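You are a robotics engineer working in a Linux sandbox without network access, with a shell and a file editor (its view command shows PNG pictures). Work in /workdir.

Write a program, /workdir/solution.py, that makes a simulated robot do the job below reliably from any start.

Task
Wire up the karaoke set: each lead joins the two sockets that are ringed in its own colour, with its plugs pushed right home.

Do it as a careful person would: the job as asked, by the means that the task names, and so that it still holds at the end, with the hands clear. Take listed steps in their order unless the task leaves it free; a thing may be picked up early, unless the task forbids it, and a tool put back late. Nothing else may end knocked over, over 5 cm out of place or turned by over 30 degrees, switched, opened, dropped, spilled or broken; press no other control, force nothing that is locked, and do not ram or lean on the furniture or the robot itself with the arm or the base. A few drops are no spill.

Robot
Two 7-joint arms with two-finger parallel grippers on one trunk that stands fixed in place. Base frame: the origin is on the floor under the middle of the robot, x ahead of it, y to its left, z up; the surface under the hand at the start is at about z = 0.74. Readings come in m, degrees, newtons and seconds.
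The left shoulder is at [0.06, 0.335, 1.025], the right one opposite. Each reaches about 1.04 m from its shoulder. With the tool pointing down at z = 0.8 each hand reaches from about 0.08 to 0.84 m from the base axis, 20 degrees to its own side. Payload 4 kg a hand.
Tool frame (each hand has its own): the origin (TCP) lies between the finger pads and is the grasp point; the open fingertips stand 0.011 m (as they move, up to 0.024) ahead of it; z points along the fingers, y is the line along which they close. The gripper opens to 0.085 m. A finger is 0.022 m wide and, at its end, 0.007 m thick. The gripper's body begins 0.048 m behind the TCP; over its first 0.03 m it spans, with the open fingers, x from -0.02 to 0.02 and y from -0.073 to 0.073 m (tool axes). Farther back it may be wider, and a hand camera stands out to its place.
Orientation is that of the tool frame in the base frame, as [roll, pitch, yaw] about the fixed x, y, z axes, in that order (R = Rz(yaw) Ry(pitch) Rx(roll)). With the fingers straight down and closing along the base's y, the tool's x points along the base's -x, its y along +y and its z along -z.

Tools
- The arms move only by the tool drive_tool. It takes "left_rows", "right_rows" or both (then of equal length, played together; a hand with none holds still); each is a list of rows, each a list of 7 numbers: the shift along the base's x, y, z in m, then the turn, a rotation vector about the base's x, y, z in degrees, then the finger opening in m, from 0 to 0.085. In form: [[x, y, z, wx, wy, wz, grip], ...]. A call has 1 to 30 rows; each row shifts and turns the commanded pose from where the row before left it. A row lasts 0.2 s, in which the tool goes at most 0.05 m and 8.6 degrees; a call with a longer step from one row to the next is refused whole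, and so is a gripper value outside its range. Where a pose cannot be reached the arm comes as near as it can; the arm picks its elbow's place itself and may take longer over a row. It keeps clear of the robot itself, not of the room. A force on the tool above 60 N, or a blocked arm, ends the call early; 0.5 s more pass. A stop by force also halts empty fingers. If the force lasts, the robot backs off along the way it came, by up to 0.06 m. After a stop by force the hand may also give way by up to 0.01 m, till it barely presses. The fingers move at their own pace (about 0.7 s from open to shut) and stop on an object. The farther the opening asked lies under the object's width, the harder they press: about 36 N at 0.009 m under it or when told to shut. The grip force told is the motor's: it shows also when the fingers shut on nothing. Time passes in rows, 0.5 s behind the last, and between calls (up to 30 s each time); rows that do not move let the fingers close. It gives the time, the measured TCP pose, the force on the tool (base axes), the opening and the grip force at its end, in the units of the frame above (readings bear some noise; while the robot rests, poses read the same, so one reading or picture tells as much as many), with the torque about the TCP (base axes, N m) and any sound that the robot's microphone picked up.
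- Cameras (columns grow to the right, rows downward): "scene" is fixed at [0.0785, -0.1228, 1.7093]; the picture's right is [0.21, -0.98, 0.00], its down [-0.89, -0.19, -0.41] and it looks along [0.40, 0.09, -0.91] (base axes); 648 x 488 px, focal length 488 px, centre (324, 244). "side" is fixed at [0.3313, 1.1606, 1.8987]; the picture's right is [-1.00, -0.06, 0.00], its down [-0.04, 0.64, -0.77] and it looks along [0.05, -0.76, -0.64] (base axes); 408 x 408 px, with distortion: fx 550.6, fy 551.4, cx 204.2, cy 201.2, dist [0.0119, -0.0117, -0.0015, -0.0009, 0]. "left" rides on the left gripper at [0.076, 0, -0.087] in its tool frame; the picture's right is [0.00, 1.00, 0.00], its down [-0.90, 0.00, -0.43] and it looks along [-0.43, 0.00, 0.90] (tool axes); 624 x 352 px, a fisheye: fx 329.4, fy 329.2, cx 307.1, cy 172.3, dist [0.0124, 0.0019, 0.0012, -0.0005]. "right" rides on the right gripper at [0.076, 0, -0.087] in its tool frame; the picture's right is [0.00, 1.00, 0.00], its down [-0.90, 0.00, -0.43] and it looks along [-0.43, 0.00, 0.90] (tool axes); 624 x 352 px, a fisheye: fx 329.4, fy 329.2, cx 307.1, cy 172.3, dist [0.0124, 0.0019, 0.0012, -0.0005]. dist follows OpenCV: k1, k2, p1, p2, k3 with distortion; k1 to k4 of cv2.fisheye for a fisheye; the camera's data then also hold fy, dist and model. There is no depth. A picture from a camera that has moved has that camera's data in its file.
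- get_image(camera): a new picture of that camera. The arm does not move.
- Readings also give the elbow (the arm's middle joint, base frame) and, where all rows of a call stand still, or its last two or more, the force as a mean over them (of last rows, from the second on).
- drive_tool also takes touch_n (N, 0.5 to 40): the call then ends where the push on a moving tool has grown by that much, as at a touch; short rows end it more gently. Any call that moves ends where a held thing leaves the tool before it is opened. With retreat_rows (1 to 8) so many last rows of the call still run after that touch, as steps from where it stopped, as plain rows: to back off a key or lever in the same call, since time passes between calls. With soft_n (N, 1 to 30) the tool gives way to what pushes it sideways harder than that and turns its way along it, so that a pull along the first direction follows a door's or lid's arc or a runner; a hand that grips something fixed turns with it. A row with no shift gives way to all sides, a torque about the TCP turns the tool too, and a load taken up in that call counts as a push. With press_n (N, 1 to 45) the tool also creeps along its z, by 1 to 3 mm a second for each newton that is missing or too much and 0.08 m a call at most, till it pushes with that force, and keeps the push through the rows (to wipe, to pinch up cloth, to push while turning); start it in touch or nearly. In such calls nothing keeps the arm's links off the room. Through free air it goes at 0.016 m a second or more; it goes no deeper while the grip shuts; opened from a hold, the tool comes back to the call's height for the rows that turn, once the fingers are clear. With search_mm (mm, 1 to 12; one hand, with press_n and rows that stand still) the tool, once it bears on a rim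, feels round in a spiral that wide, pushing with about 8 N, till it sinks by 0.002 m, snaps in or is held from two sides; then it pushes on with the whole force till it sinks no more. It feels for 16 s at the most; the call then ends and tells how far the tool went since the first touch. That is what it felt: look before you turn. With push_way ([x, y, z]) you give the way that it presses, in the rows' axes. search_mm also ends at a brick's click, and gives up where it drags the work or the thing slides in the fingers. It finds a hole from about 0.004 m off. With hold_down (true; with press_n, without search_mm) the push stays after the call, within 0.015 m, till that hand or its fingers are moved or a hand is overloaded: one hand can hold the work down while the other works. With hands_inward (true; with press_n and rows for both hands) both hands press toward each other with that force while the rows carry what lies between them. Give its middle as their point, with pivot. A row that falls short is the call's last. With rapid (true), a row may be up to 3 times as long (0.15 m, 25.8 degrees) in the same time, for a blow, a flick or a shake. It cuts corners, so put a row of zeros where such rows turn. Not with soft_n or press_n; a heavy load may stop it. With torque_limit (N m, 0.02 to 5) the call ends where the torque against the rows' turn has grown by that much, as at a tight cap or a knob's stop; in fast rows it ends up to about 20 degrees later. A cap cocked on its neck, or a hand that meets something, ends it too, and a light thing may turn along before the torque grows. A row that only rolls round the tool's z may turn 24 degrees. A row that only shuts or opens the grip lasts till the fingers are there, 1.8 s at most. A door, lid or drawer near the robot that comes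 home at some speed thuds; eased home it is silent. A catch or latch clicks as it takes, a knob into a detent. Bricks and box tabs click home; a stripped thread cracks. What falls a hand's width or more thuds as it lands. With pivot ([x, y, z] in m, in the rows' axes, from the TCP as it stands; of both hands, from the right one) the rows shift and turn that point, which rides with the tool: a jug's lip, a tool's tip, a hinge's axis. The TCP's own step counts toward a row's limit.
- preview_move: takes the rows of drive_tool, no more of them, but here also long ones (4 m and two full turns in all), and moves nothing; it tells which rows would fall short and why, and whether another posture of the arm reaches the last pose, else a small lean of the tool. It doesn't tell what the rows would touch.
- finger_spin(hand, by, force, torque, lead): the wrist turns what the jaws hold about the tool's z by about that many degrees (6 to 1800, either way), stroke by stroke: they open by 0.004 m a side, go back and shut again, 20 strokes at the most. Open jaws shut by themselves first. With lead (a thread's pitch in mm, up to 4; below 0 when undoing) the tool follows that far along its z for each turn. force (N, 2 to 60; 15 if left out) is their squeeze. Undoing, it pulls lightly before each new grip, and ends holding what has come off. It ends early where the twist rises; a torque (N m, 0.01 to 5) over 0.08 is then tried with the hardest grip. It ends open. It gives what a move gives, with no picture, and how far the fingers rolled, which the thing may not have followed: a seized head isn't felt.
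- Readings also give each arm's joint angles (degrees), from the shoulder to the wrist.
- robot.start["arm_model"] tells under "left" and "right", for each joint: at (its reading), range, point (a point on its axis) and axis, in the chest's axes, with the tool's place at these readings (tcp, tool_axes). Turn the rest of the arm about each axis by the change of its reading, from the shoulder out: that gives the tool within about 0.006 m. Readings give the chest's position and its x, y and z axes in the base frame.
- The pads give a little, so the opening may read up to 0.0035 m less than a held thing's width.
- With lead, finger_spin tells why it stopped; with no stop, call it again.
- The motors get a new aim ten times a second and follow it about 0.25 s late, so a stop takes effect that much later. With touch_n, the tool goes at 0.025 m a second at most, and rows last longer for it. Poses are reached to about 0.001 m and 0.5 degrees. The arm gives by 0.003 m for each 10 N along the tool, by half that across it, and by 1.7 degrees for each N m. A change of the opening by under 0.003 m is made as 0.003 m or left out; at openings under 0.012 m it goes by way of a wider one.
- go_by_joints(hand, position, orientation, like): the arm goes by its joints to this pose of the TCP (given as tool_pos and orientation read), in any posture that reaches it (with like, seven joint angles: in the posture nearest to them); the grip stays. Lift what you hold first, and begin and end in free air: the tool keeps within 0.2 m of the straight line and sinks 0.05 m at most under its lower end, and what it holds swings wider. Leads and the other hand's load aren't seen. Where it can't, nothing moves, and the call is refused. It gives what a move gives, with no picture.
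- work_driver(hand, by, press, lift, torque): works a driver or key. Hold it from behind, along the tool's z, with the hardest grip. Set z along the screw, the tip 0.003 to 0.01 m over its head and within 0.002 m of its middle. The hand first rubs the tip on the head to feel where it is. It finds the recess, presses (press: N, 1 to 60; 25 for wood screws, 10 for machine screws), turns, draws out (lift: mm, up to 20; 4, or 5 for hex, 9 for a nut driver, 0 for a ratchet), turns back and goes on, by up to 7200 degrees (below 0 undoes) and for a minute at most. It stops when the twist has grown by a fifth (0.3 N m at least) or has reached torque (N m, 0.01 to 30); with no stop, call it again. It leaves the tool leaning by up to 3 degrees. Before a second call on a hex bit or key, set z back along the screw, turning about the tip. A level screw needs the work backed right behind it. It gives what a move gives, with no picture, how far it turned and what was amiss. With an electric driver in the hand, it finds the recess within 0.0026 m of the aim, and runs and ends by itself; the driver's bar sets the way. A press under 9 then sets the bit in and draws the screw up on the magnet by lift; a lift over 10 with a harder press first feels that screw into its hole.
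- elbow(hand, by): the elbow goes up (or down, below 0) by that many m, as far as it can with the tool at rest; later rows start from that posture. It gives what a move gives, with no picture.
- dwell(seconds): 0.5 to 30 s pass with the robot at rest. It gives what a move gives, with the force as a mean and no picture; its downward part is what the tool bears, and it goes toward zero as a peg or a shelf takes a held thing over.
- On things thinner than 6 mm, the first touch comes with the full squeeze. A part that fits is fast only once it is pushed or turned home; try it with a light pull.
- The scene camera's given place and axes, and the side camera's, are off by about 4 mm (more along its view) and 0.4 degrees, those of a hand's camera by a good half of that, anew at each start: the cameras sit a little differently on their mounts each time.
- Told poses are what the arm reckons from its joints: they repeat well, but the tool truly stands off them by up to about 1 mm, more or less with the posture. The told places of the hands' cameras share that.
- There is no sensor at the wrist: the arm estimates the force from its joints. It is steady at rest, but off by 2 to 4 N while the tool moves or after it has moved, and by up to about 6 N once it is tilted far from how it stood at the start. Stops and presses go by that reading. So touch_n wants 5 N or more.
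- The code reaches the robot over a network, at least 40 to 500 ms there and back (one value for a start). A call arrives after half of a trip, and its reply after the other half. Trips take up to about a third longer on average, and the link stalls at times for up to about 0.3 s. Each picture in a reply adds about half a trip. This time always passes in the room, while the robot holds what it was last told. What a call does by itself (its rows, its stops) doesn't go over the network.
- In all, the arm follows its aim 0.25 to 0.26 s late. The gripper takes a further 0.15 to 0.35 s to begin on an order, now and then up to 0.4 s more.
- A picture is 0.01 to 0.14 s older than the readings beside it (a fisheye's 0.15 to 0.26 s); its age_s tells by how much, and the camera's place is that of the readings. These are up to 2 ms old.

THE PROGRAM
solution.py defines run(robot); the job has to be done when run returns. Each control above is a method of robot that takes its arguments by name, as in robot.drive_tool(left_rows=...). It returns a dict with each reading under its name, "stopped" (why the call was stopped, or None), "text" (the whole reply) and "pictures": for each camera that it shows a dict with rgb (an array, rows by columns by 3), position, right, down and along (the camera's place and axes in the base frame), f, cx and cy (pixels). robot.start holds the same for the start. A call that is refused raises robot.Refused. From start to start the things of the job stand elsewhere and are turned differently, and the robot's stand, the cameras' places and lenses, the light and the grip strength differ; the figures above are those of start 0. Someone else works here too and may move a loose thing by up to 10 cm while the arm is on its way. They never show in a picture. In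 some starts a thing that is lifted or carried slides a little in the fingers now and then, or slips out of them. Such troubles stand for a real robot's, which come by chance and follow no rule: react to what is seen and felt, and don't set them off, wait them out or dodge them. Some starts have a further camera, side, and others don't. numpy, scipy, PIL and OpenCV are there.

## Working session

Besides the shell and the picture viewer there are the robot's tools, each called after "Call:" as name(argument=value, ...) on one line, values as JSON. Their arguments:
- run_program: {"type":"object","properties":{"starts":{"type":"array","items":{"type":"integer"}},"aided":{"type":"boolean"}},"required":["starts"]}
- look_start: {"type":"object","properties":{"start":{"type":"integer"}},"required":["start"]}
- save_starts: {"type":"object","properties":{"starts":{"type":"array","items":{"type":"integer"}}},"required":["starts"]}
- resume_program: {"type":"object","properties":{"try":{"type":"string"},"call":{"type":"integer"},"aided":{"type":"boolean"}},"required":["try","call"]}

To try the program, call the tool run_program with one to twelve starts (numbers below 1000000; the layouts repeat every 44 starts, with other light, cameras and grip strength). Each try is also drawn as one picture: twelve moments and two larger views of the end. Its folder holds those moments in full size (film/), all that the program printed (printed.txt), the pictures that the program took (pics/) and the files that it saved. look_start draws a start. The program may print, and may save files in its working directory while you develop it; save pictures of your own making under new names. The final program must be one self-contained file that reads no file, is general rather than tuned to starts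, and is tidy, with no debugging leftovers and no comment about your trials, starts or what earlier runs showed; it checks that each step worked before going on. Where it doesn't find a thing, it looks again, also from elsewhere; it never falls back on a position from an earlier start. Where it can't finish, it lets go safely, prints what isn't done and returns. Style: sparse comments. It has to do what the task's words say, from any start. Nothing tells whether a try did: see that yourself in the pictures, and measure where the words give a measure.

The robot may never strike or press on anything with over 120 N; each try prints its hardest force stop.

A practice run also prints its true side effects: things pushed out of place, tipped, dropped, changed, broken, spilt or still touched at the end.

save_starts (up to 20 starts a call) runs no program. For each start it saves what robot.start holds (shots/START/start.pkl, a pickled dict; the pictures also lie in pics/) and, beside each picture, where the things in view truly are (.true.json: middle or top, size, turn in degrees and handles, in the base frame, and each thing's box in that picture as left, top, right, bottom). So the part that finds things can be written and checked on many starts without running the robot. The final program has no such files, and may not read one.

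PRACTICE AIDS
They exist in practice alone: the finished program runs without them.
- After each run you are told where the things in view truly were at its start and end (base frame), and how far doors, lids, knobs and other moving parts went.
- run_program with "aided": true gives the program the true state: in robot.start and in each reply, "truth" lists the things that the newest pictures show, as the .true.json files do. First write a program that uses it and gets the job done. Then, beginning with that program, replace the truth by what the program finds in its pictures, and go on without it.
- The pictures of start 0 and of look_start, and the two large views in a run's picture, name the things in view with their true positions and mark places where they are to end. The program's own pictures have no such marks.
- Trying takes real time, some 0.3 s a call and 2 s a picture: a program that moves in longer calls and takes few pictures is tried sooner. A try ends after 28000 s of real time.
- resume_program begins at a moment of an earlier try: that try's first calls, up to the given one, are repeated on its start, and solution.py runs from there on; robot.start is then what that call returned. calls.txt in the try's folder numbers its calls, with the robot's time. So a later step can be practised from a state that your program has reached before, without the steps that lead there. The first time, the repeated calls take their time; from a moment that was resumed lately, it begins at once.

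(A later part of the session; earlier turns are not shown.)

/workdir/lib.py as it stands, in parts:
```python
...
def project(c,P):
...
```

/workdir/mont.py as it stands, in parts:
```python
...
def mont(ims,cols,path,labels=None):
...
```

```bash
cd /workdir; cat ex2.py; echo ------; cat lib.py; echo -----; cat mont.py sh.py; cat e3.py; nproc; free -g
```

```text
import pickle,time
np.set_printoptions(precision=4,suppress=True,linewidth=170)
def rpy(o): return Rotation.from_euler('xyz',o,degrees=True).as_matrix()
def truth_boxes(T):
    B=[]
    for t in T:
        if t['name'] in('disc player','powered speaker','small screen','desk microphone'):
            h=t['yaw']+90;c=np.array(t['centre']);n=t['name'];s=t['size']
            if n in('disc player','powered speaker'): B.append((c,h,np.array([.075,s[0]/2,s[2]/2])))
            elif n=='small screen':
                B.append((np.r_[c[:2],.777],h,np.array([.075,.0925,.037])));B.append((np.r_[c[:2],.89]+.02*ahead(h),h,np.array([.03,.0925,.075])))
            else:
                B.append((np.r_[c[:2],.777],h,np.array([.075,.04,.037])));B.append((np.r_[c[:2],.92]+.02*ahead(h),h,np.array([.05,.03,.095])))
    return B
class Bot:
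    def __init__(s,robot):
        s.r=robot;s.last=dict(robot.start);s.log=[];s.grip={h:min(0.085,s.last[h+'_grip_width']) for h in HANDS}
        s.arms={h:Arm(robot.start['arm_model'][h],np.array(s.last['chest position']),np.array(s.last['chest axes'])) for h in HANDS}
        s.T=robot.start.get('truth',[]);s.boxes=truth_boxes(s.T)
        s.wall=([t['centre'][1] for t in s.T if t['name']=='powered speaker']+[-0.195])[0]-0.29
        s.known=set(s.last)
    def pose(s,h): return np.array(s.last[h+'_tool_pos']),rpy(s.last[h+'_orientation'])
    def q(s,h): return np.array(s.last[h+'_joint angles'])
    def room(s,h):
        o='left' if h=='right' else 'right'
        return Room(s.arms[h],s.boxes,s.wall,s.arms[o].balls(s.q(o))[0])
    def show(s,tag,h):
        L=s.last
        print(tag,h[0],'t',L['clock'],L[h+'_tool_pos'],L[h+'_orientation'],'F',L[h+'_ft_force'],'g',L[h+'_grip_width'],L[h+'_grip_force'],[round(x) for x in L[h+'_joint angles']] if tag[0]=='J' else '',L['stopped'] or '',s.extra or '')
    def call(s,name,**kw):
        o=getattr(s.r,name)(**kw); s.last.update(o)
        s.extra=[l for l in o['text'].split('\n') if l.split(':')[0] not in s.known and 'allow a turn' not in l and 'so far' not in l and 'mean force' not in l]
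        return o
    def move(s,h,p=None,R=None,grip=None,v=0.04,w=8,tag='mv',still=0,**kw):
        p0,R0=s.pose(h);p=p0 if p is None else np.array(p);R=R0 if R is None else R
        if grip is not None:s.grip[h]=grip
        d=p-p0;r=turn_between(R0,R)
        n=int(max(1,np.ceil(np.linalg.norm(d)/v),np.ceil(np.linalg.norm(r)/w)))
        rows=[[*map(float,d/n),*map(float,r/n),s.grip[h]]]*n+[[0,0,0,0,0,0,s.grip[h]]]*still
        for i in range(0,len(rows),30):
            o=s.call('drive_tool',**{h+'_rows':rows[i:i+30]},**kw)
            if o['stopped']:break
        s.show(tag,h);return o
    def shift(s,h,d,grip=None,n=1,still=0,tag='sh',**kw):
        if grip is not None:s.grip[h]=grip
        o=s.call('drive_tool',**{h+'_rows':[[*map(float,np.array(d)/n),0,0,0,s.grip[h]]]*n+[[0,0,0,0,0,0,s.grip[h]]]*still},**kw);s.show(tag,h);return o
    def joints(s,h,q,pose=None):
        p,R=pose or [v[0] for v in s.arms[h].fk(q)[:2]]
        ok=s.room(h).passable(s.q(h),q)
        s.call('go_by_joints',hand=h,position=p.tolist(),orientation=Rotation.from_matrix(R).as_euler('xyz',degrees=True).tolist(),like=q.tolist())
        s.show('J ok=%s dq=%.1f'%(ok,np.abs(s.q(h)-q).max()),h)
    def go(s,h,p,R):
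        pose=(np.array(p),R);path,c=s.room(h).follow([pose]*1)
        q=s.arms[h].postures(pose);c=s.room(h).cost(q)+(((q-s.q(h))/100)**2).sum(1)
        s.joints(h,q[c.argmin()],pose)
    def pic(s,cam,tag):
        o=s.r.get_image(camera=cam);c=o['pictures'][cam]
        s.log.append((tag,cam,c,{k:v for k,v in s.last.items() if k not in('pictures','arm_model')},o.get('truth')));pickle.dump(s.log,open('log.pkl','wb'));return o
def tplugs(T,col):
    out=[]
    for t in T:
        if t['name']==col+' plug':
            h=t['yaw']+(90 if col in('red','blue') else -90);L=t['size'][2];pin=.03 if col=='blue' else .01
            out.append((np.r_[t['centre'][:2],TABLE+t['size'][0]/2]+ahead(h)*(L/2-pin),h))
    return out
def grasp_pose(front,h,tilt):
    t=np.radians(tilt);p=front-ahead(h)*(0.024*np.sin(t)+0.011*np.cos(t)+0.004);p[2]=TABLE+0.0005+0.024*np.cos(t)+0.011*np.sin(t)
    return p,hand_axes(h,tilt)
def tp(o,col):
    return [(t['centre'],t['yaw'],t['tilt']) for t in o.get('truth',[]) if t['name']==col+' plug' or t['name']==col]
------
import numpy as np, cv2, pickle
from scipy.spatial.transform import Rotation as Rot
from scipy.optimize import least_squares
UP=np.array([0,0,1.])
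def unit(v):
    v=np.asarray(v,float); return v/np.linalg.norm(v)
def rpy(o): return Rot.from_euler('xyz',o,degrees=True).as_matrix()
def to_rpy(R): return Rot.from_matrix(R).as_euler('xyz',degrees=True)
def rv(v): return Rot.from_rotvec(v).as_matrix()
def hand_R(heading,tilt,front=True):
    """fingers lean toward heading by tilt; camera on the heading side if front"""
    h=np.radians(heading);t=np.radians(tilt)
    a=np.array([np.cos(h),np.sin(h),0])
    z=a*np.sin(t)-UP*np.cos(t); x=a*np.cos(t)+UP*np.sin(t)
    if not front: x=-x
    return np.column_stack([x,np.cross(z,x),z])
class Kin:
    def __init__(s,m,chest):
        s.at=np.array(m['at']);s.rng=np.array(m['range']);s.p=np.array(m['point'])+chest
        s.a=np.array([unit(a) for a in m['axis']]);s.tcp=np.array(m['tcp'])+chest
        s.R0=Rot.from_matrix(np.array(m['tool_axes']).T).as_matrix()
    def fk(s,q):
        R=np.eye(3);t=np.zeros(3);P=[];A=[]
        for i in range(7):
            P.append(R@s.p[i]+t);A.append(R@s.a[i])
            Ri=rv(s.a[i]*np.radians(q[i]-s.at[i]))
            t=t+R@(s.p[i]-Ri@s.p[i]);R=R@Ri
        return R@s.tcp+t,R@s.R0,np.array(P),np.array(A)
    def ik(s,p,R,q0,n=60):
        q=np.array(q0,float)
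        for _ in range(n):
            pp,RR,P,A=s.fk(q)
            e=np.r_[p-pp,0.3*Rot.from_matrix(R@RR.T).as_rotvec()]
            if np.linalg.norm(e)<1e-4: break
            J=np.vstack([np.cross(A,pp-P).T,0.3*A.T])
            d=np.degrees(J.T@np.linalg.solve(J@J.T+1e-4*np.eye(6),e))
            d*=min(1,15/np.abs(d).max())
            q=np.clip(q+d,s.rng[:,0],s.rng[:,1])
        return q,np.linalg.norm(e)
def project(c,P):
    P=np.asarray(P,float); d=P-c['position']
    x,y,z=d@c['right'],d@c['down'],d@c['along']
    fy=c.get('fy',c['f'])
    if c.get('model')=='fisheye':
        r=np.hypot(x,y)+1e-12;th=np.arctan2(r,z);k=c['dist'];t2=th*th
        s=th*(1+t2*(k[0]+t2*(k[1]+t2*(k[2]+t2*k[3]))))/r
        u,v=x*s,y*s
    else:
        u,v=x/z,y/z
        if 'dist' in c:
            k1,k2,p1,p2,k3=c['dist'];r2=u*u+v*v;g=1+r2*(k1+r2*(k2+r2*k3))
            u,v=u*g+2*p1*u*v+p2*(r2+2*u*u),v*g+p1*(r2+2*v*v)+2*p2*u*v
    return np.stack([c['cx']+c['f']*u,c['cy']+fy*v],-1)
def rays(c,uv):
    uv=np.asarray(uv,float);u=(uv[...,0]-c['cx'])/c['f'];v=(uv[...,1]-c['cy'])/c.get('fy',c['f'])
    if c.get('model')=='fisheye':
        r=np.hypot(u,v)+1e-12;th=r.copy();k=c['dist']
        for _ in range(6):
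            t2=th*th;th=r/(1+t2*(k[0]+t2*(k[1]+t2*(k[2]+t2*k[3]))))
        x,y,z=u/r*np.sin(th),v/r*np.sin(th),np.cos(th)
    else: x,y,z=u,v,np.ones_like(u)
    d=x[...,None]*c['right']+y[...,None]*c['down']+z[...,None]*c['along']
    return d/np.linalg.norm(d,axis=-1,keepdims=True)
def tri(obs):
    A=np.zeros((3,3));b=np.zeros(3)
    for c,uv in obs:
        d=rays(c,np.array(uv,float));M=np.eye(3)-np.outer(d,d);A+=M;b+=M@c['position']
    return np.linalg.solve(A,b)
def plane_view(c,o,ex,ey,w,h,res):
    g=np.asarray(o)+((np.arange(w)-(w-1)/2)*res)[None,:,None]*np.asarray(ex)+((np.arange(h)-(h-1)/2)*res)[:,None,None]*np.asarray(ey)
    m=project(c,g).astype(np.float32)
    return cv2.remap(c['rgb'],m[...,0],m[...,1],cv2.INTER_CUBIC)
-----
import sys,pickle,numpy as np,cv2
def mont(ims,cols,path,labels=None):
    h=max(i.shape[0] for i in ims); w=max(i.shape[1] for i in ims)
    rows=(len(ims)+cols-1)//cols
    M=np.zeros((rows*h,cols*w,3),np.uint8)
    for k,i in enumerate(ims):
        i=np.ascontiguousarray(i).copy()
        if labels: cv2.putText(i,str(labels[k]),(4,16),0,0.55,(255,255,0),2)
        M[k//cols*h:k//cols*h+i.shape[0],k%cols*w:k%cols*w+i.shape[1]]=i
    cv2.imwrite(path,M[...,::-1])
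if __name__=='__main__':
    for b in range(0,30,6):
        S=[pickle.load(open(f'shots/{s}/start.pkl','rb')) for s in range(b,b+6)]
        mont([s['pictures']['scene']['rgb'] for s in S],3,f'v/scene{b}.png',list(range(b,b+6)))
import sys,pickle
from mont import mont
L=pickle.load(open(sys.argv[1]+'/log.pkl','rb'));D={l[0]:l[2] for l in L};ks=sys.argv[2:] or list(D)
mont([D[k]['rgb'] for k in ks],3,'v/a.png',ks)
def run(robot):
    b=Bot(robot);b.show=lambda *a:None
    D={t['name']:t for t in b.T};sp=D['powered speaker']['centre']
    fx=np.ceil((sp[0]-0.005-0.035)/0.05)*0.05+0.035-0.075;py=round((sp[1]+0.195)/0.05)*0.05
    def look(h,target,hd,elev,dist,tag):
        R=hand_axes(hd,115.5-elev);d=R@unit([-0.43,0,0.9]);p=np.array(target)-d*dist-R@np.array([0.076,0,-0.087])
        q=b.arms[h].postures((p,R))
        if not len(q):print(tag,'unreachable');return
        c=b.room(h).cost(q)+(((q-b.q(h))/100)**2).sum(1)
        for k in np.argsort(c)[:12]:
            if np.isfinite(c[k]) and b.room(h).passable(b.q(h),q[k]):
                b.joints(h,q[k],(p,R));b.pic(h,tag);return
        print(tag,'no way',c.min())
    b.go('right',[0.40,-0.25,1.05],hand_axes(30,0))
    b.go('left',[0.42,0.25,1.02],hand_axes(-30,10))
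    b.shift('left',[0,0,0],grip=0.085)
    for h,sg in(('left',1),('right',-1)):
        y=py-0.06+sg*0.12
        look(h,(fx-0.12,y,0.75),-20*sg,82,0.36,h+'_top')
        look(h,(fx,py-0.07+sg*0.05,0.782),-35*sg,55,0.27,h+'_obl')
        look(h,(fx,y+sg*0.06,0.782),0,62,0.25,h+'_front')
        for col in (('yellow','white') if sg>0 else ('blue','red')):
            P=sorted(tplugs(b.T,col),key=lambda v:-v[0][0]);f,hd=P[0]
            if abs(wrap(hd+90*sg))>90:hd=wrap(hd+180)
            b.shift(h,[0,0,0],grip=0.04 if col in('yellow','blue') else 0.085)
            look(h,f+ahead(hd)*0.01,hd,72,0.19,h+'_'+col)
        b.shift(h,[0,0,0.1],n=3,grip=0.085)
        b.go(h,[0.40,0.3 if sg>0 else -0.27,1.02],hand_axes(-30*sg,10))
    print('done')
2
               total        used        free      shared  buff/cache   available
Mem:               3           0           3           0           0           3
Swap:              0           0           0
```

```bash
cd /workdir; for s in 2 8 10 12 13 20 25 26; do python -c "
import pickle
L=pickle.load(open('runs/010_start$s/log.pkl','rb'));print($s,[l[0] for l in L])"; done; python sh.py runs/010_start13; python -c "
import pickle
L=pickle.load(open('runs/010_start13/log.pkl','rb'));print(L[0][4][:30]); print({k:v for k,v in L[0][2].items() if k!='rgb'})"
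```

```text
2 ['left_top', 'left_front', 'left_yellow', 'right_top']
8 ['left_top', 'left_obl', 'left_front', 'left_white', 'right_top', 'right_obl', 'right_front', 'right_red']
10 ['left_top', 'left_obl', 'left_front', 'left_yellow', 'right_top', 'right_obl', 'right_front']
12 ['left_top', 'left_obl', 'left_front', 'left_yellow', 'left_white', 'right_top', 'right_obl', 'right_front']
13 ['left_top', 'left_obl', 'left_front', 'left_white', 'right_top', 'right_blue', 'right_red']
20 ['left_top', 'left_obl', 'left_front', 'left_yellow', 'left_white', 'right_top', 'right_obl', 'right_front']
25 ['left_top', 'left_obl', 'left_front', 'left_white', 'right_top', 'right_obl', 'right_front']
26 ['left_top', 'left_obl', 'left_front', 'left_yellow', 'left_white', 'right_top', 'right_obl', 'right_front', 'right_red']
[{'name': 'yellow lead', 'centre': [0.485, 0.202, 0.743], 'corners': [[0.47, 0.3, 0.742], [0.45, 0.087, 0.746], [0.505, 0.084, 0.746], [0.508, 0.3, 0.742]], 'top_z': 0.746}, {'name': 'yellow plug', 'centre': [0.449, 0.066, 0.746], 'size': [0.013, 0.013, 0.048], 'yaw': -4.0, 'tilt': 90, 'foot_top_z': [0.74, 0.753]}, {'name': 'yellow plug', 'centre': [0.504, 0.062, 0.746], 'size': [0.013, 0.013, 0.048], 'yaw': -4.0, 'tilt': 90, 'foot_top_z': [0.74, 0.753]}, {'name': 'white lead', 'centre': [0.337, 0.133, 0.743], 'corners': [[0.339, 0.231, 0.742], [0.299, 0.223, 0.742], [0.332, 0.013, 0.746], [0.386, 0.024, 0.746]], 'top_z': 0.746}, {'name': 'white plug', 'centre': [0.336, -0.008, 0.746], 'size': [0.013, 0.013, 0.048], 'yaw': 11.0, 'tilt': 90, 'foot_top_z': [0.74, 0.753]}, {'name': 'white plug', 'centre': [0.39, 0.002, 0.746], 'size': [0.013, 0.013, 0.048], 'yaw': 11.0, 'tilt': 90, 'foot_top_z': [0.74, 0.753]}, {'name': 'red lead', 'centre': [0.383, -0.239, 0.743], 'corners':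 [[0.389, -0.12, 0.746], [0.335, -0.13, 0.746], [0.377, -0.334, 0.742], [0.424, -0.321, 0.742]], 'top_z': 0.746}, {'name': 'red plug', 'centre': [0.331, -0.109, 0.746], 'size': [0.013, 0.013, 0.048], 'yaw': 10.0, 'tilt': 90, 'foot_top_z': [0.74, 0.753]}, {'name': 'red plug', 'centre': [0.385, -0.099, 0.746], 'size': [0.013, 0.013, 0.048], 'yaw': 10.0, 'tilt': 90, 'foot_top_z': [0.74, 0.753]}, {'name': 'blue lead', 'centre': [0.489, -0.215, 0.743], 'corners': [[0.493, -0.096, 0.747], [0.439, -0.106, 0.747], [0.48, -0.308, 0.742], [0.526, -0.303, 0.742]], 'top_z': 0.747}, {'name': 'blue plug', 'centre': [0.433, -0.075, 0.747], 'size': [0.015, 0.015, 0.068], 'yaw': 11.0, 'tilt': 90, 'foot_top_z': [0.74, 0.755]}, {'name': 'blue plug', 'centre': [0.487, -0.064, 0.747], 'size': [0.015, 0.015, 0.068], 'yaw': 11.0, 'tilt': 90, 'foot_top_z': [0.74, 0.755]}, {'name': 'small screen', 'centre': [0.677, 0.147, 0.853], 'size': [0.185, 0.15, 0.225], 'yaw': -90.0, 'tilt': 0, 'foot_top_z': [0.74, 0.965]}, {'name': 'powered speaker', 'centre': [0.678, -0.247, 0.865], 'size': [0.165, 0.15, 0.25], 'yaw': -90.0, 'tilt': 0, 'foot_top_z': [0.74, 0.99]}, {'name': 'disc player', 'centre': [0.685, -0.05, 0.777], 'size': [0.19, 0.15, 0.074], 'yaw': -90.0, 'tilt': 0, 'foot_top_z': [0.74, 0.814]}, {'name': 'desk microphone', 'centre': [0.675, -0.423, 0.876], 'size': [0.08, 0.15, 0.273], 'yaw': -112.0, 'tilt': 0, 'foot_top_z': [0.74, 1.013]}]
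{'position': array([0.4426, 0.0266, 1.1067]), 'right': array([-0.3394, -0.9406, -0.0044]), 'down': array([-0.9316,  0.3368, -0.137 ]), 'along': array([ 0.1304, -0.0425, -0.9905]), 'f': 329.4, 'cx': 307.1, 'cy': 172.3, 'fy': 329.2, 'dist': array([ 0.0124,  0.0019,  0.0012, -0.0005]), 'model': 'fisheye', 'age_s': 0.205}
```

View /workdir/v/a.png

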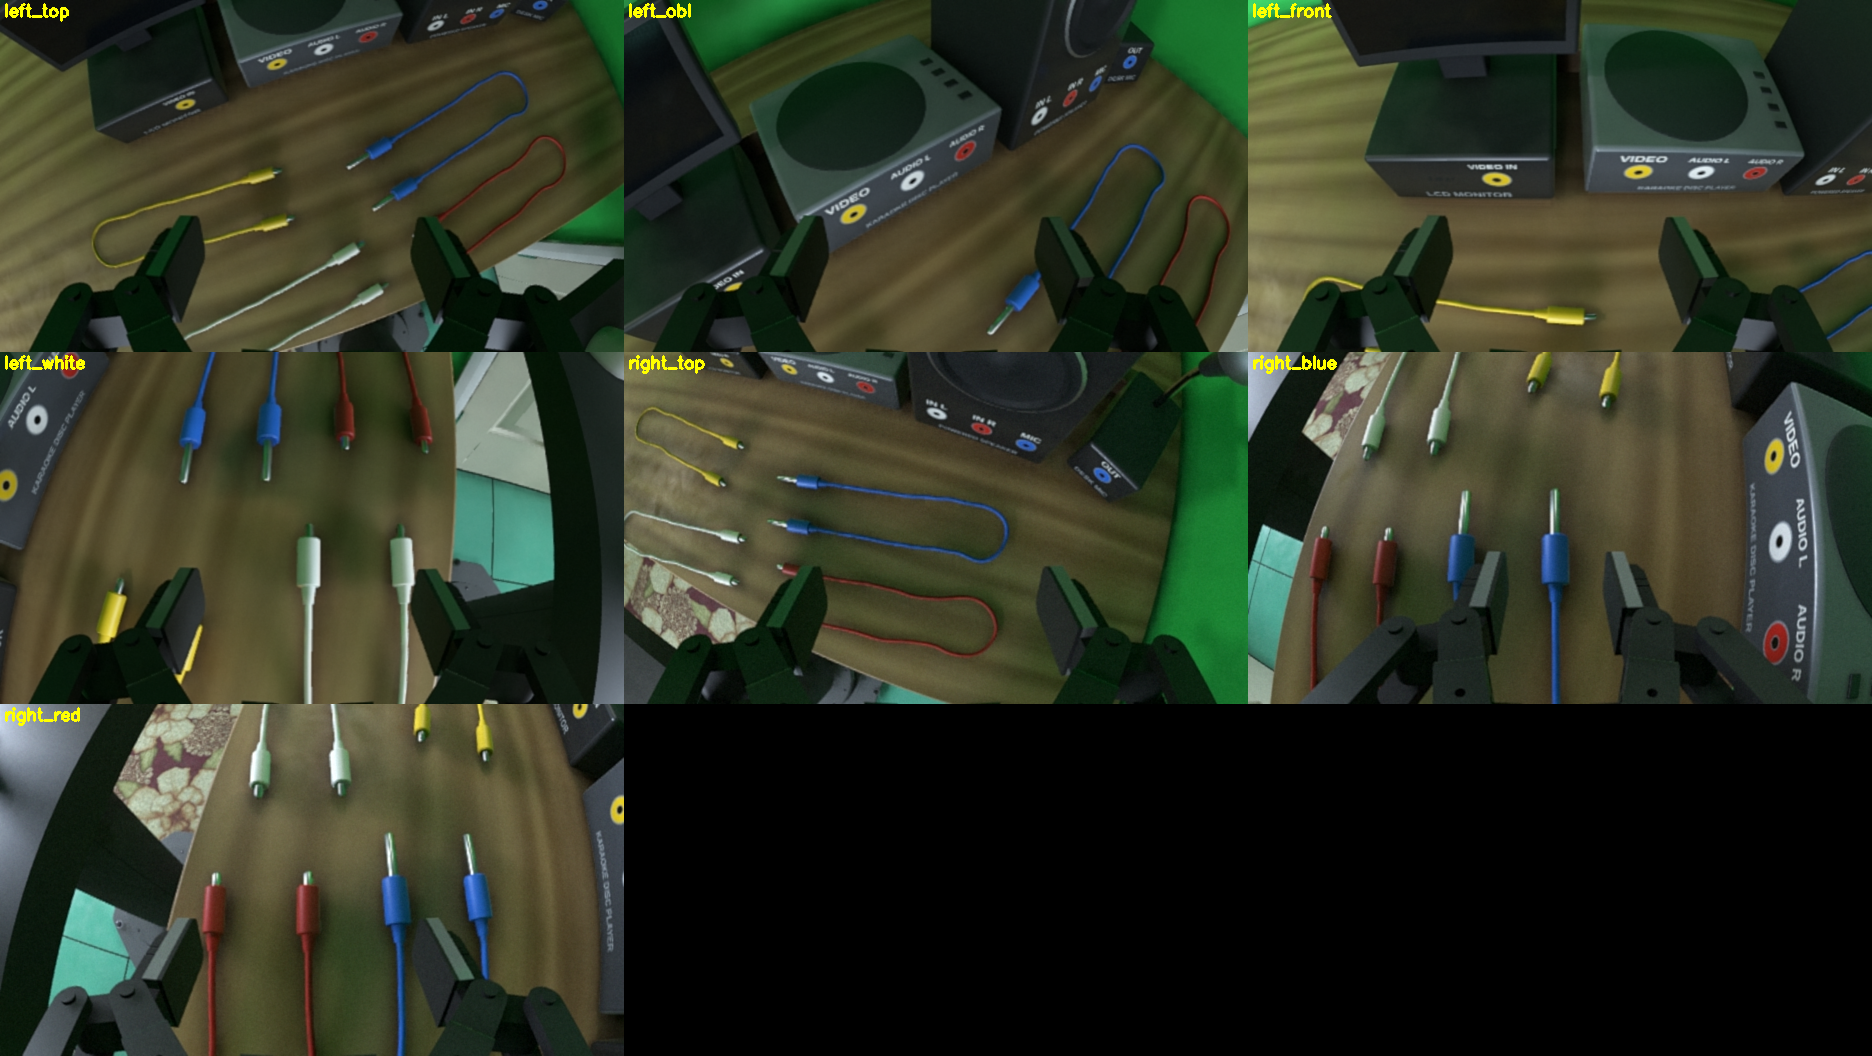

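```bash
cd /workdir; python -c "
import pickle
from mont import mont
I=[];N=[]
for s in (2,8,10,12,20,25,26):
    L=pickle.load(open(f'runs/010_start{s}/log.pkl','rb'));D={l[0]:l[2] for l in L}
    for k in ('left_top','right_top'):
        I.append(D[k]['rgb']);N.append(f'{s} {k}')
mont(I[:12],3,'v/a.png',N)"
```

```text
(no output)
```

View /workdir/v/a.png

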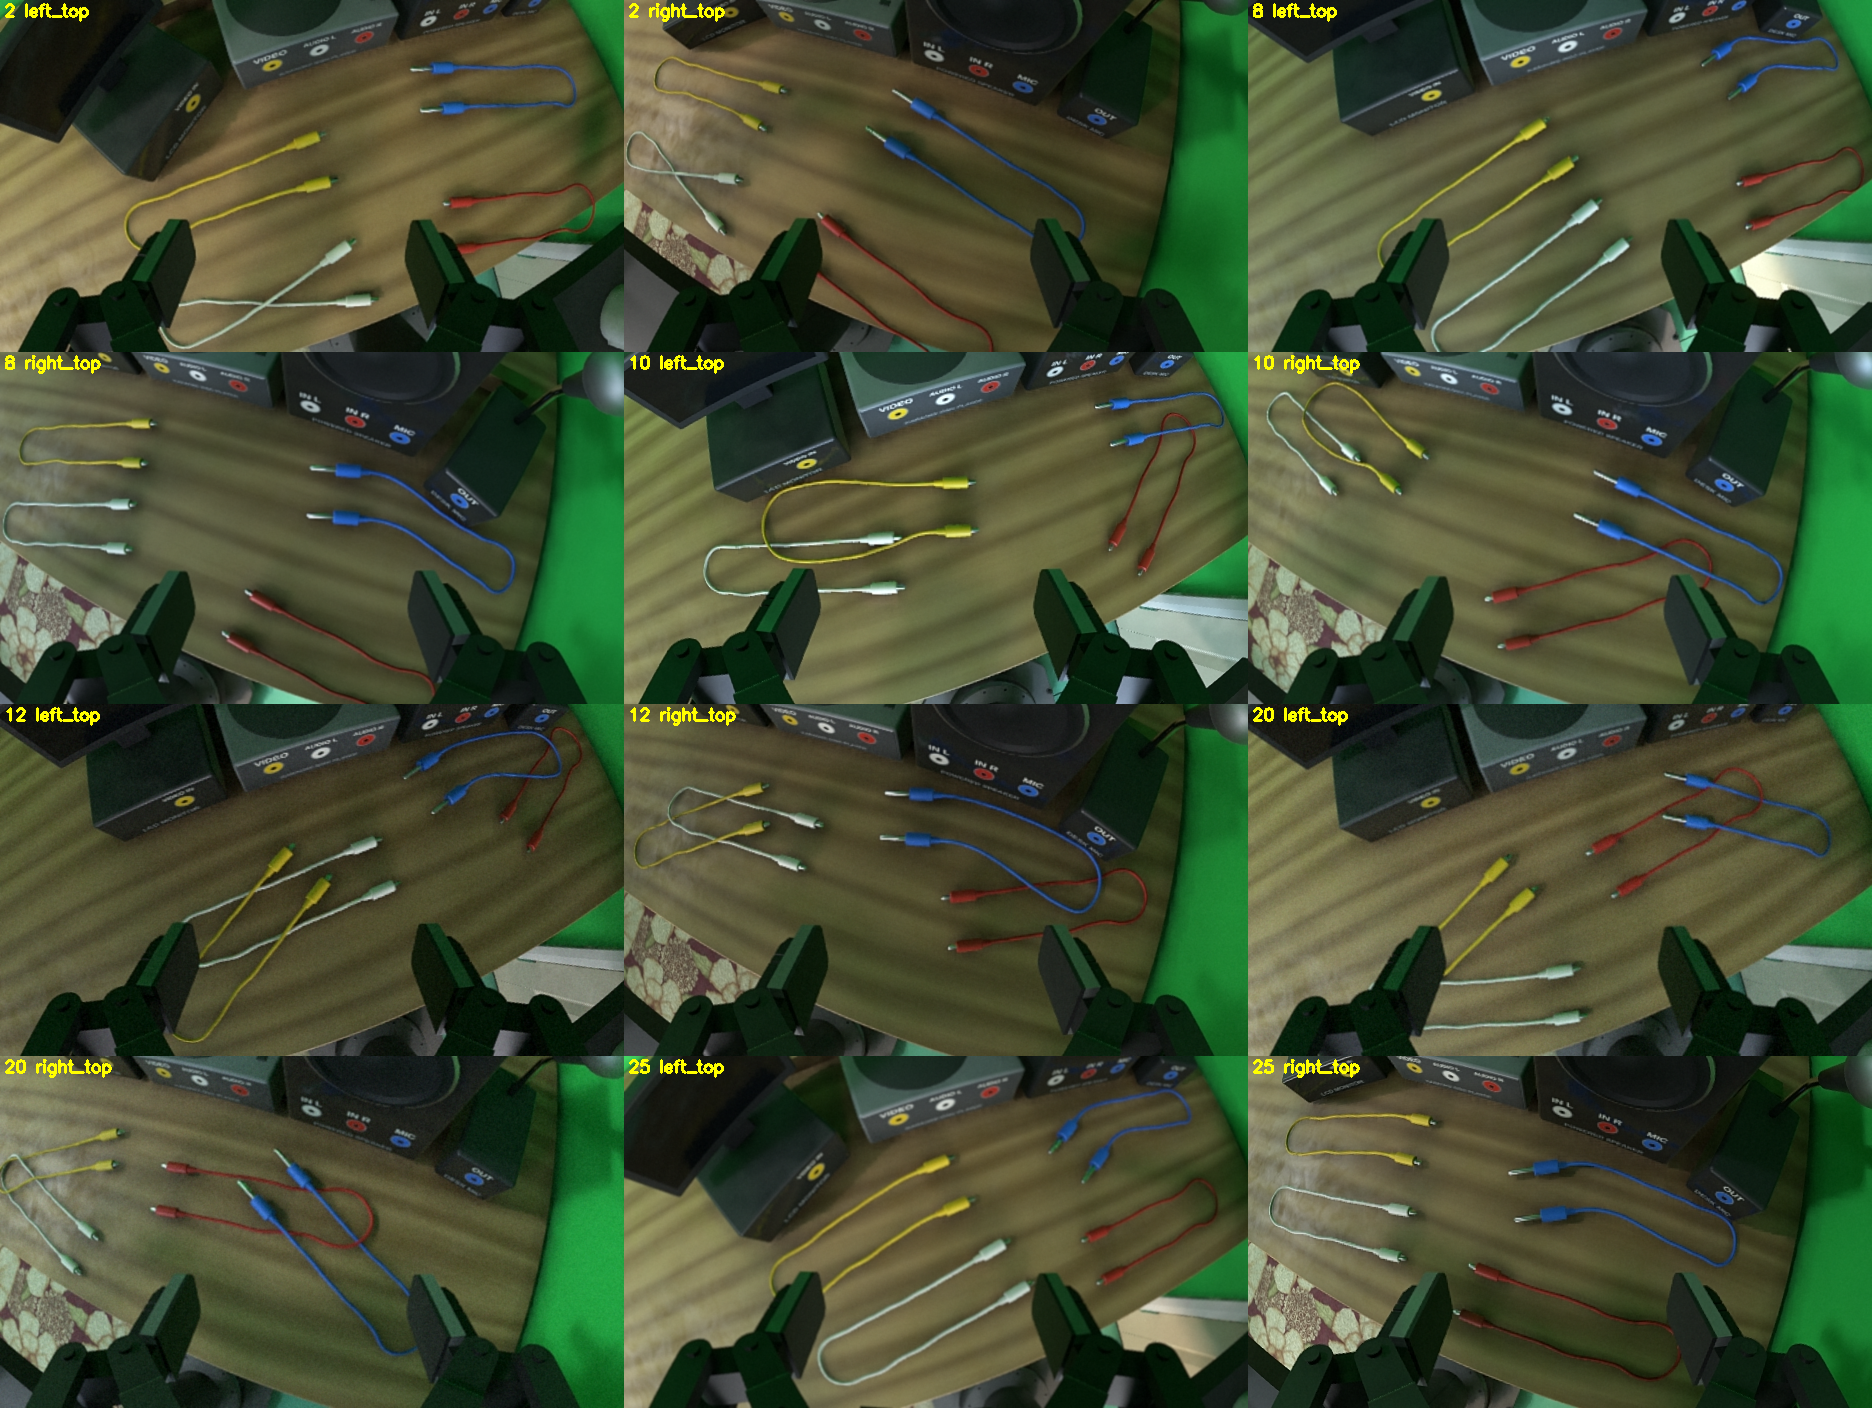

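```bash
cd /workdir; cat > st.py <<'E'
import json,glob,numpy as np
for s in range(30):
    T={}
    for f in glob.glob(f'shots/{s}/pics/*.true.json'):
        d=json.load(open(f)); d=d['things'] if isinstance(d,dict) and 'things' in d else d
        for t in d: T.setdefault(t['name'],t)
    p=T['disc player']['centre']
    o=f'{s:2d} face {p[0]-.075:.3f} yp {p[1]:+.2f}'
    for n,y in(('small screen',.19),('powered speaker',-.195),('desk microphone',-.338)):
        if n in T:
            t=T[n];o+=f" | {n[-3:]} {1000*(t['centre'][0]-p[0]):+4.0f} {1000*(t['centre'][1]-p[1]-y):+4.0f} {t['yaw']+90:+4.0f}"
    print(o)
E
python st.py
```

```text
 0 face 0.610 yp -0.05 | een   +0   +0   +0 | ker   +0   +0   +0 | one   +0   +0   +0
 1 face 0.560 yp +0.00 | een  -18  +12   +3 | ker   +0   +0   +0 | one   +0   +0   +0
 2 face 0.560 yp +0.00 | een  -40  +28  +35 | ker   +0   +0   +0 | one   -2   -7   -3
 3 face 0.610 yp +0.00 | een  -31  +11   +7 | ker   +0   +0   +0 | one   +0   +0   +0Traceback (most recent call last):
  File "/workdir/st.py", line 7, in <module>
    p=T['disc player']['centre']
      ~^^^^^^^^^^^^^^^
KeyError: 'disc player'
```

```bash
cd /workdir; sed -i "s/    p=T\['disc player'\]\['centre'\]/    if 'disc player' not in T: print(s,list(T));continue\n    p=T['disc player']['centre']/" st.py; python st.py | tail -26
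```

```text
4 ['yellow lead', 'yellow plug', 'white lead', 'white plug', 'red lead', 'red plug', 'blue lead', 'blue plug', 'powered speaker', 'desk microphone', 'small screen']
 5 face 0.710 yp +0.00 | een   -1  +10   +1 | ker   +0   +0   +0 | one  -15  -27  -14
 6 face 0.610 yp +0.00 | een  -21  +10   +5 | ker   +0   +0   +0 | one   -8  -23  -15
 7 face 0.660 yp +0.00 | een   -4  +10   +3 | ker   +0   +0   +0 | one  -54  -24  -22
8 ['yellow lead', 'yellow plug', 'white lead', 'white plug', 'red lead', 'red plug', 'blue lead', 'blue plug', 'powered speaker', 'desk microphone']
 9 face 0.660 yp +0.00 | een   +0   +0   +0 | ker   +0   +0   +0 | one  -29   -3   -4
10 ['yellow lead', 'yellow plug', 'white lead', 'white plug', 'red lead', 'red plug', 'blue lead', 'blue plug', 'powered speaker', 'desk microphone', 'small screen']
11 face 0.660 yp +0.00 | een   +0   +0   +0 | ker   -4   -2   +1 | one  -32   -7   +2
12 ['yellow lead', 'yellow plug', 'white lead', 'white plug', 'red lead', 'red plug', 'blue lead', 'blue plug', 'powered speaker', 'desk microphone', 'small screen']
13 face 0.610 yp -0.05 | een   -8   +7   +0 | ker   -7   -2   +0 | one  -10  -35  -22
14 face 0.610 yp -0.10 | een   -4  +16   +4 | ker  -20   -2   -2 | one  -33  -10   -6
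15 face 0.660 yp +0.00 | een   -3   +2   +1 | ker   +0   +0   +0 | one   +0   +0   +0
16 face 0.710 yp -0.10 | een   +0   +0   +0 | ker   +0   +0   +0 | one   -2   -3   +3
17 face 0.660 yp +0.00 | een  -11  +16   +6 | ker   +0   +0   +0
18 ['yellow lead', 'yellow plug', 'white lead', 'white plug', 'red lead', 'red plug', 'blue lead', 'blue plug', 'powered speaker', 'small screen']
19 face 0.660 yp -0.10 | een   +0   +0   +0 | ker  -10   -1   -2 | one  -10   -3   +1
20 face 0.660 yp +0.00 | een   +0   +0   +0 | ker   +0   +0   +0 | one   -9  -13   -7
21 ['yellow lead', 'yellow plug', 'white lead', 'white plug', 'red lead', 'red plug', 'blue lead', 'blue plug', 'powered speaker', 'desk microphone', 'small screen']
22 face 0.610 yp -0.05 | een   +0   +0   +0 | ker   +0   +0   +0 | one  -22  -11   -7
23 ['yellow lead', 'yellow plug', 'white lead', 'white plug', 'red lead', 'red plug', 'blue lead', 'blue plug', 'powered speaker', 'desk microphone', 'small screen']
24 ['yellow lead', 'yellow plug', 'white lead', 'white plug', 'red lead', 'red plug', 'blue lead', 'blue plug', 'powered speaker', 'small screen']
25 face 0.660 yp +0.00 | een  -48  +30  +27 | ker   -6   +0   +0 | one  -34  -23  -14
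26 face 0.660 yp +0.00 | een   -2   +3   +0 | ker  -10   +2   +0
27 face 0.660 yp +0.00 | een  -18   +6   +4 | ker   +0   +0   +0 | one  -13   +2   +1
28 face 0.710 yp +0.00 | een   +0   +0   +0 | ker   +0   +0   +0 | one   -3   -7   -4
29 face 0.660 yp +0.00 | een   +0   +0   +0 | ker  -19   +2   +0 | one  -41  -27  -18
```

```bash
cd /workdir; cat > data.py <<'E'
import pickle,glob,json,numpy as np
def ah(h): return np.array([np.cos(np.radians(h)),np.sin(np.radians(h)),0])
def pics(starts=True):
    out=[]
    for d in sorted(glob.glob('runs/010_start*')):
        L=pickle.load(open(d+'/log.pkl','rb'))
        T=[]
        for l in L:
            for t in l[4] or []:
                if not any(u['name']==t['name'] and np.linalg.norm(np.subtract(u['centre'],t['centre']))<0.004 for u in T):T.append(t)
        for l in L: out.append((d.split('start')[1]+'_'+l[0],l[2],T))
    if starts:
      for s in range(30):
        T=[]
        for f in glob.glob(f'shots/{s}/pics/*.true.json'):
            d=json.load(open(f)); d=d['things'] if isinstance(d,dict) and 'things' in d else d
            for t in d:
                if not any(u['name']==t['name'] and np.linalg.norm(np.subtract(u['centre'],t['centre']))<0.004 for u in T):T.append(t)
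        S=pickle.load(open(f'shots/{s}/start.pkl','rb'))
        for c in('left','right'): out.append((f's{s}_{c}',S['pictures'][c],T))
    return out
def plugs(T):
    out=[]
    for t in T:
        if t['name'].endswith(' plug'):
            col=t['name'][:-5];h=t['yaw']+(90 if col in('red','blue') else -90);L=t['size'][2];pin=.03 if col=='blue' else .01
            out.append((col,np.r_[t['centre'][:2],.74+t['size'][0]/2]+ah(h)*(L/2-pin),h))
    return out
SOCK={'small screen':[('yellow',-.03)],'disc player':[('yellow',.055),('white',0),('red',-.055)],'powered speaker':[('white',.054),('red',0),('blue',-.054)],'desk microphone':[('blue',0)]}
def rings(T):
    out=[]
    for t in T:
        for col,o in SOCK.get(t['name'],[]):
            h=t['yaw']+90;out.append((col,np.r_[t['centre'][:2],.782]-.075*ah(h)+o*ah(h+90),h,t['name']))
    return out
E
cat > st.py <<'E'
from data import *
from lib import project
import cv2
np.set_printoptions(precision=2,suppress=True,linewidth=170)
import matplotlib;matplotlib.use('Agg')
E
python -c "import matplotlib; print(matplotlib.__version__)"
cat > st.py <<'E'
from data import *
from lib import project
import cv2
np.set_printoptions(precision=2,suppress=True,linewidth=170)
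S={}
for n,c,T in pics(False):
    im=c['rgb'].astype(float)
    for col,f,h in plugs(T):
        P=f-ah(h)*np.linspace(.008,.02,5)[:,None]
        uv=project(c,P)
        if (uv<12).any() or (uv[:,0]>610).any() or (uv[:,1]>205).any():continue
        v=np.median(im[uv[:,1].round().astype(int),uv[:,0].round().astype(int)],0)
        u,w=uv[2].round().astype(int);t=np.median(im[max(0,w-25):w+25,max(0,u-25):u+25].reshape(-1,3),0)
        S.setdefault(col,[]).append(np.r_[v,t,np.log((v+8)/(t+8))])
for k,v in S.items():
    print(k,len(v));print(np.percentile(v,[3,25,50,75,97],axis=0))
for s in range(0,30):
    St=pickle.load(open(f'shots/{s}/start.pkl','rb'))
    print(s,St['left_tool_pos'],St['right_tool_pos'],St['right_elbow'],St['pictures']['left']['f'],St['pictures']['left']['rgb'].shape) if s%4==0 else 0
E
python st.py
```

```text
yellow 46
[[118.7  125.7   23.75  61.35  57.35  31.     0.28   0.34  -0.51]
 [159.   157.    43.25  84.25  80.    48.     0.48   0.49  -0.11]
 [172.5  169.5   63.    89.5   85.5   56.5    0.63   0.65  -0.01]
 [194.   181.5   74.5   96.38  90.75  66.     0.73   0.74   0.14]
 [222.3  220.85 100.6  119.   115.9   88.55   0.89   0.9    0.67]]
white 32
[[ 63.93 101.79  64.93  50.3   54.65  26.72   0.08   0.36   0.39]
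 [132.   158.5  136.    81.    77.    46.25   0.37   0.56   0.73]
 [159.   179.   161.5   90.    87.    61.     0.54   0.71   0.95]
 [169.25 195.75 186.75  98.    94.    67.5    0.66   0.79   1.08]
 [204.73 222.45 216.87 116.84 116.05  95.21   0.92   0.95   1.41]]
red 27
[[ 55.56  23.56  12.    44.9   43.34  21.34  -0.11  -0.76  -0.73]
 [ 76.5   32.    17.5   56.5   53.5   28.     0.24  -0.53  -0.38]
 [103.    41.    26.    80.    70.    41.     0.33  -0.44  -0.25]
 [128.5   47.    36.5   86.    77.5   49.     0.42  -0.29  -0.11]
 [154.2   60.44  57.44  95.76  87.54  63.88   0.66  -0.14   0.05]]
blue 48
[[ 11.87  53.87  80.97  36.41  45.23  27.    -1.     0.01   0.77]
 [ 22.75  68.75 125.    50.    54.    35.    -0.77   0.12   1.03]
 [ 29.    77.5  140.    60.5   64.5   41.5   -0.67   0.19   1.14]
 [ 33.    89.   164.75  72.    69.25  46.25  -0.49   0.33   1.29]
 [ 41.   109.18 208.18  79.59  76.18  52.    -0.32   0.45   1.45]]
0 [0.4397, 0.1345, 1.0785] [0.4426, -0.3156, 1.1139] [0.174, -0.478, 1.402] 329.4 (352, 624, 3)
4 [0.4378, 0.1367, 1.1134] [0.4745, -0.383, 1.069] [0.1921, -0.2509, 1.4169] 329.4 (352, 624, 3)
8 [0.4378, 0.1412, 1.0957] [0.4656, -0.2803, 1.094] [0.195, -0.442, 1.4071] 329.4 (352, 624, 3)
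12 [0.4449, 0.1167, 1.1107] [0.4719, -0.2705, 1.0831] [0.1928, -0.414, 1.4151] 329.4 (352, 624, 3)
16 [0.5389, 0.0704, 1.1107] [0.4847, -0.3978, 1.0437] [0.2089, -0.2568, 1.4109] 329.4 (352, 624, 3)
20 [0.5046, 0.2018, 1.0094] [0.4603, -0.2886, 1.0506] [0.177, -0.412, 1.4209] 329.4 (352, 624, 3)
24 [0.4391, 0.1361, 1.0789] [0.4467, -0.309, 1.1013] [0.157, -0.432, 1.4211] 329.4 (352, 624, 3)
28 [0.5211, 0.1537, 1.0201] [0.4654, -0.2796, 1.0093] [0.198, -0.4129, 1.4141] 329.4 (352, 624, 3)Traceback (most recent call last):
  File "<string>", line 1, in <module>
    import matplotlib; print(matplotlib.__version__)
    ^^^^^^^^^^^^^^^^^
ModuleNotFoundError: No module named 'matplotlib'
```

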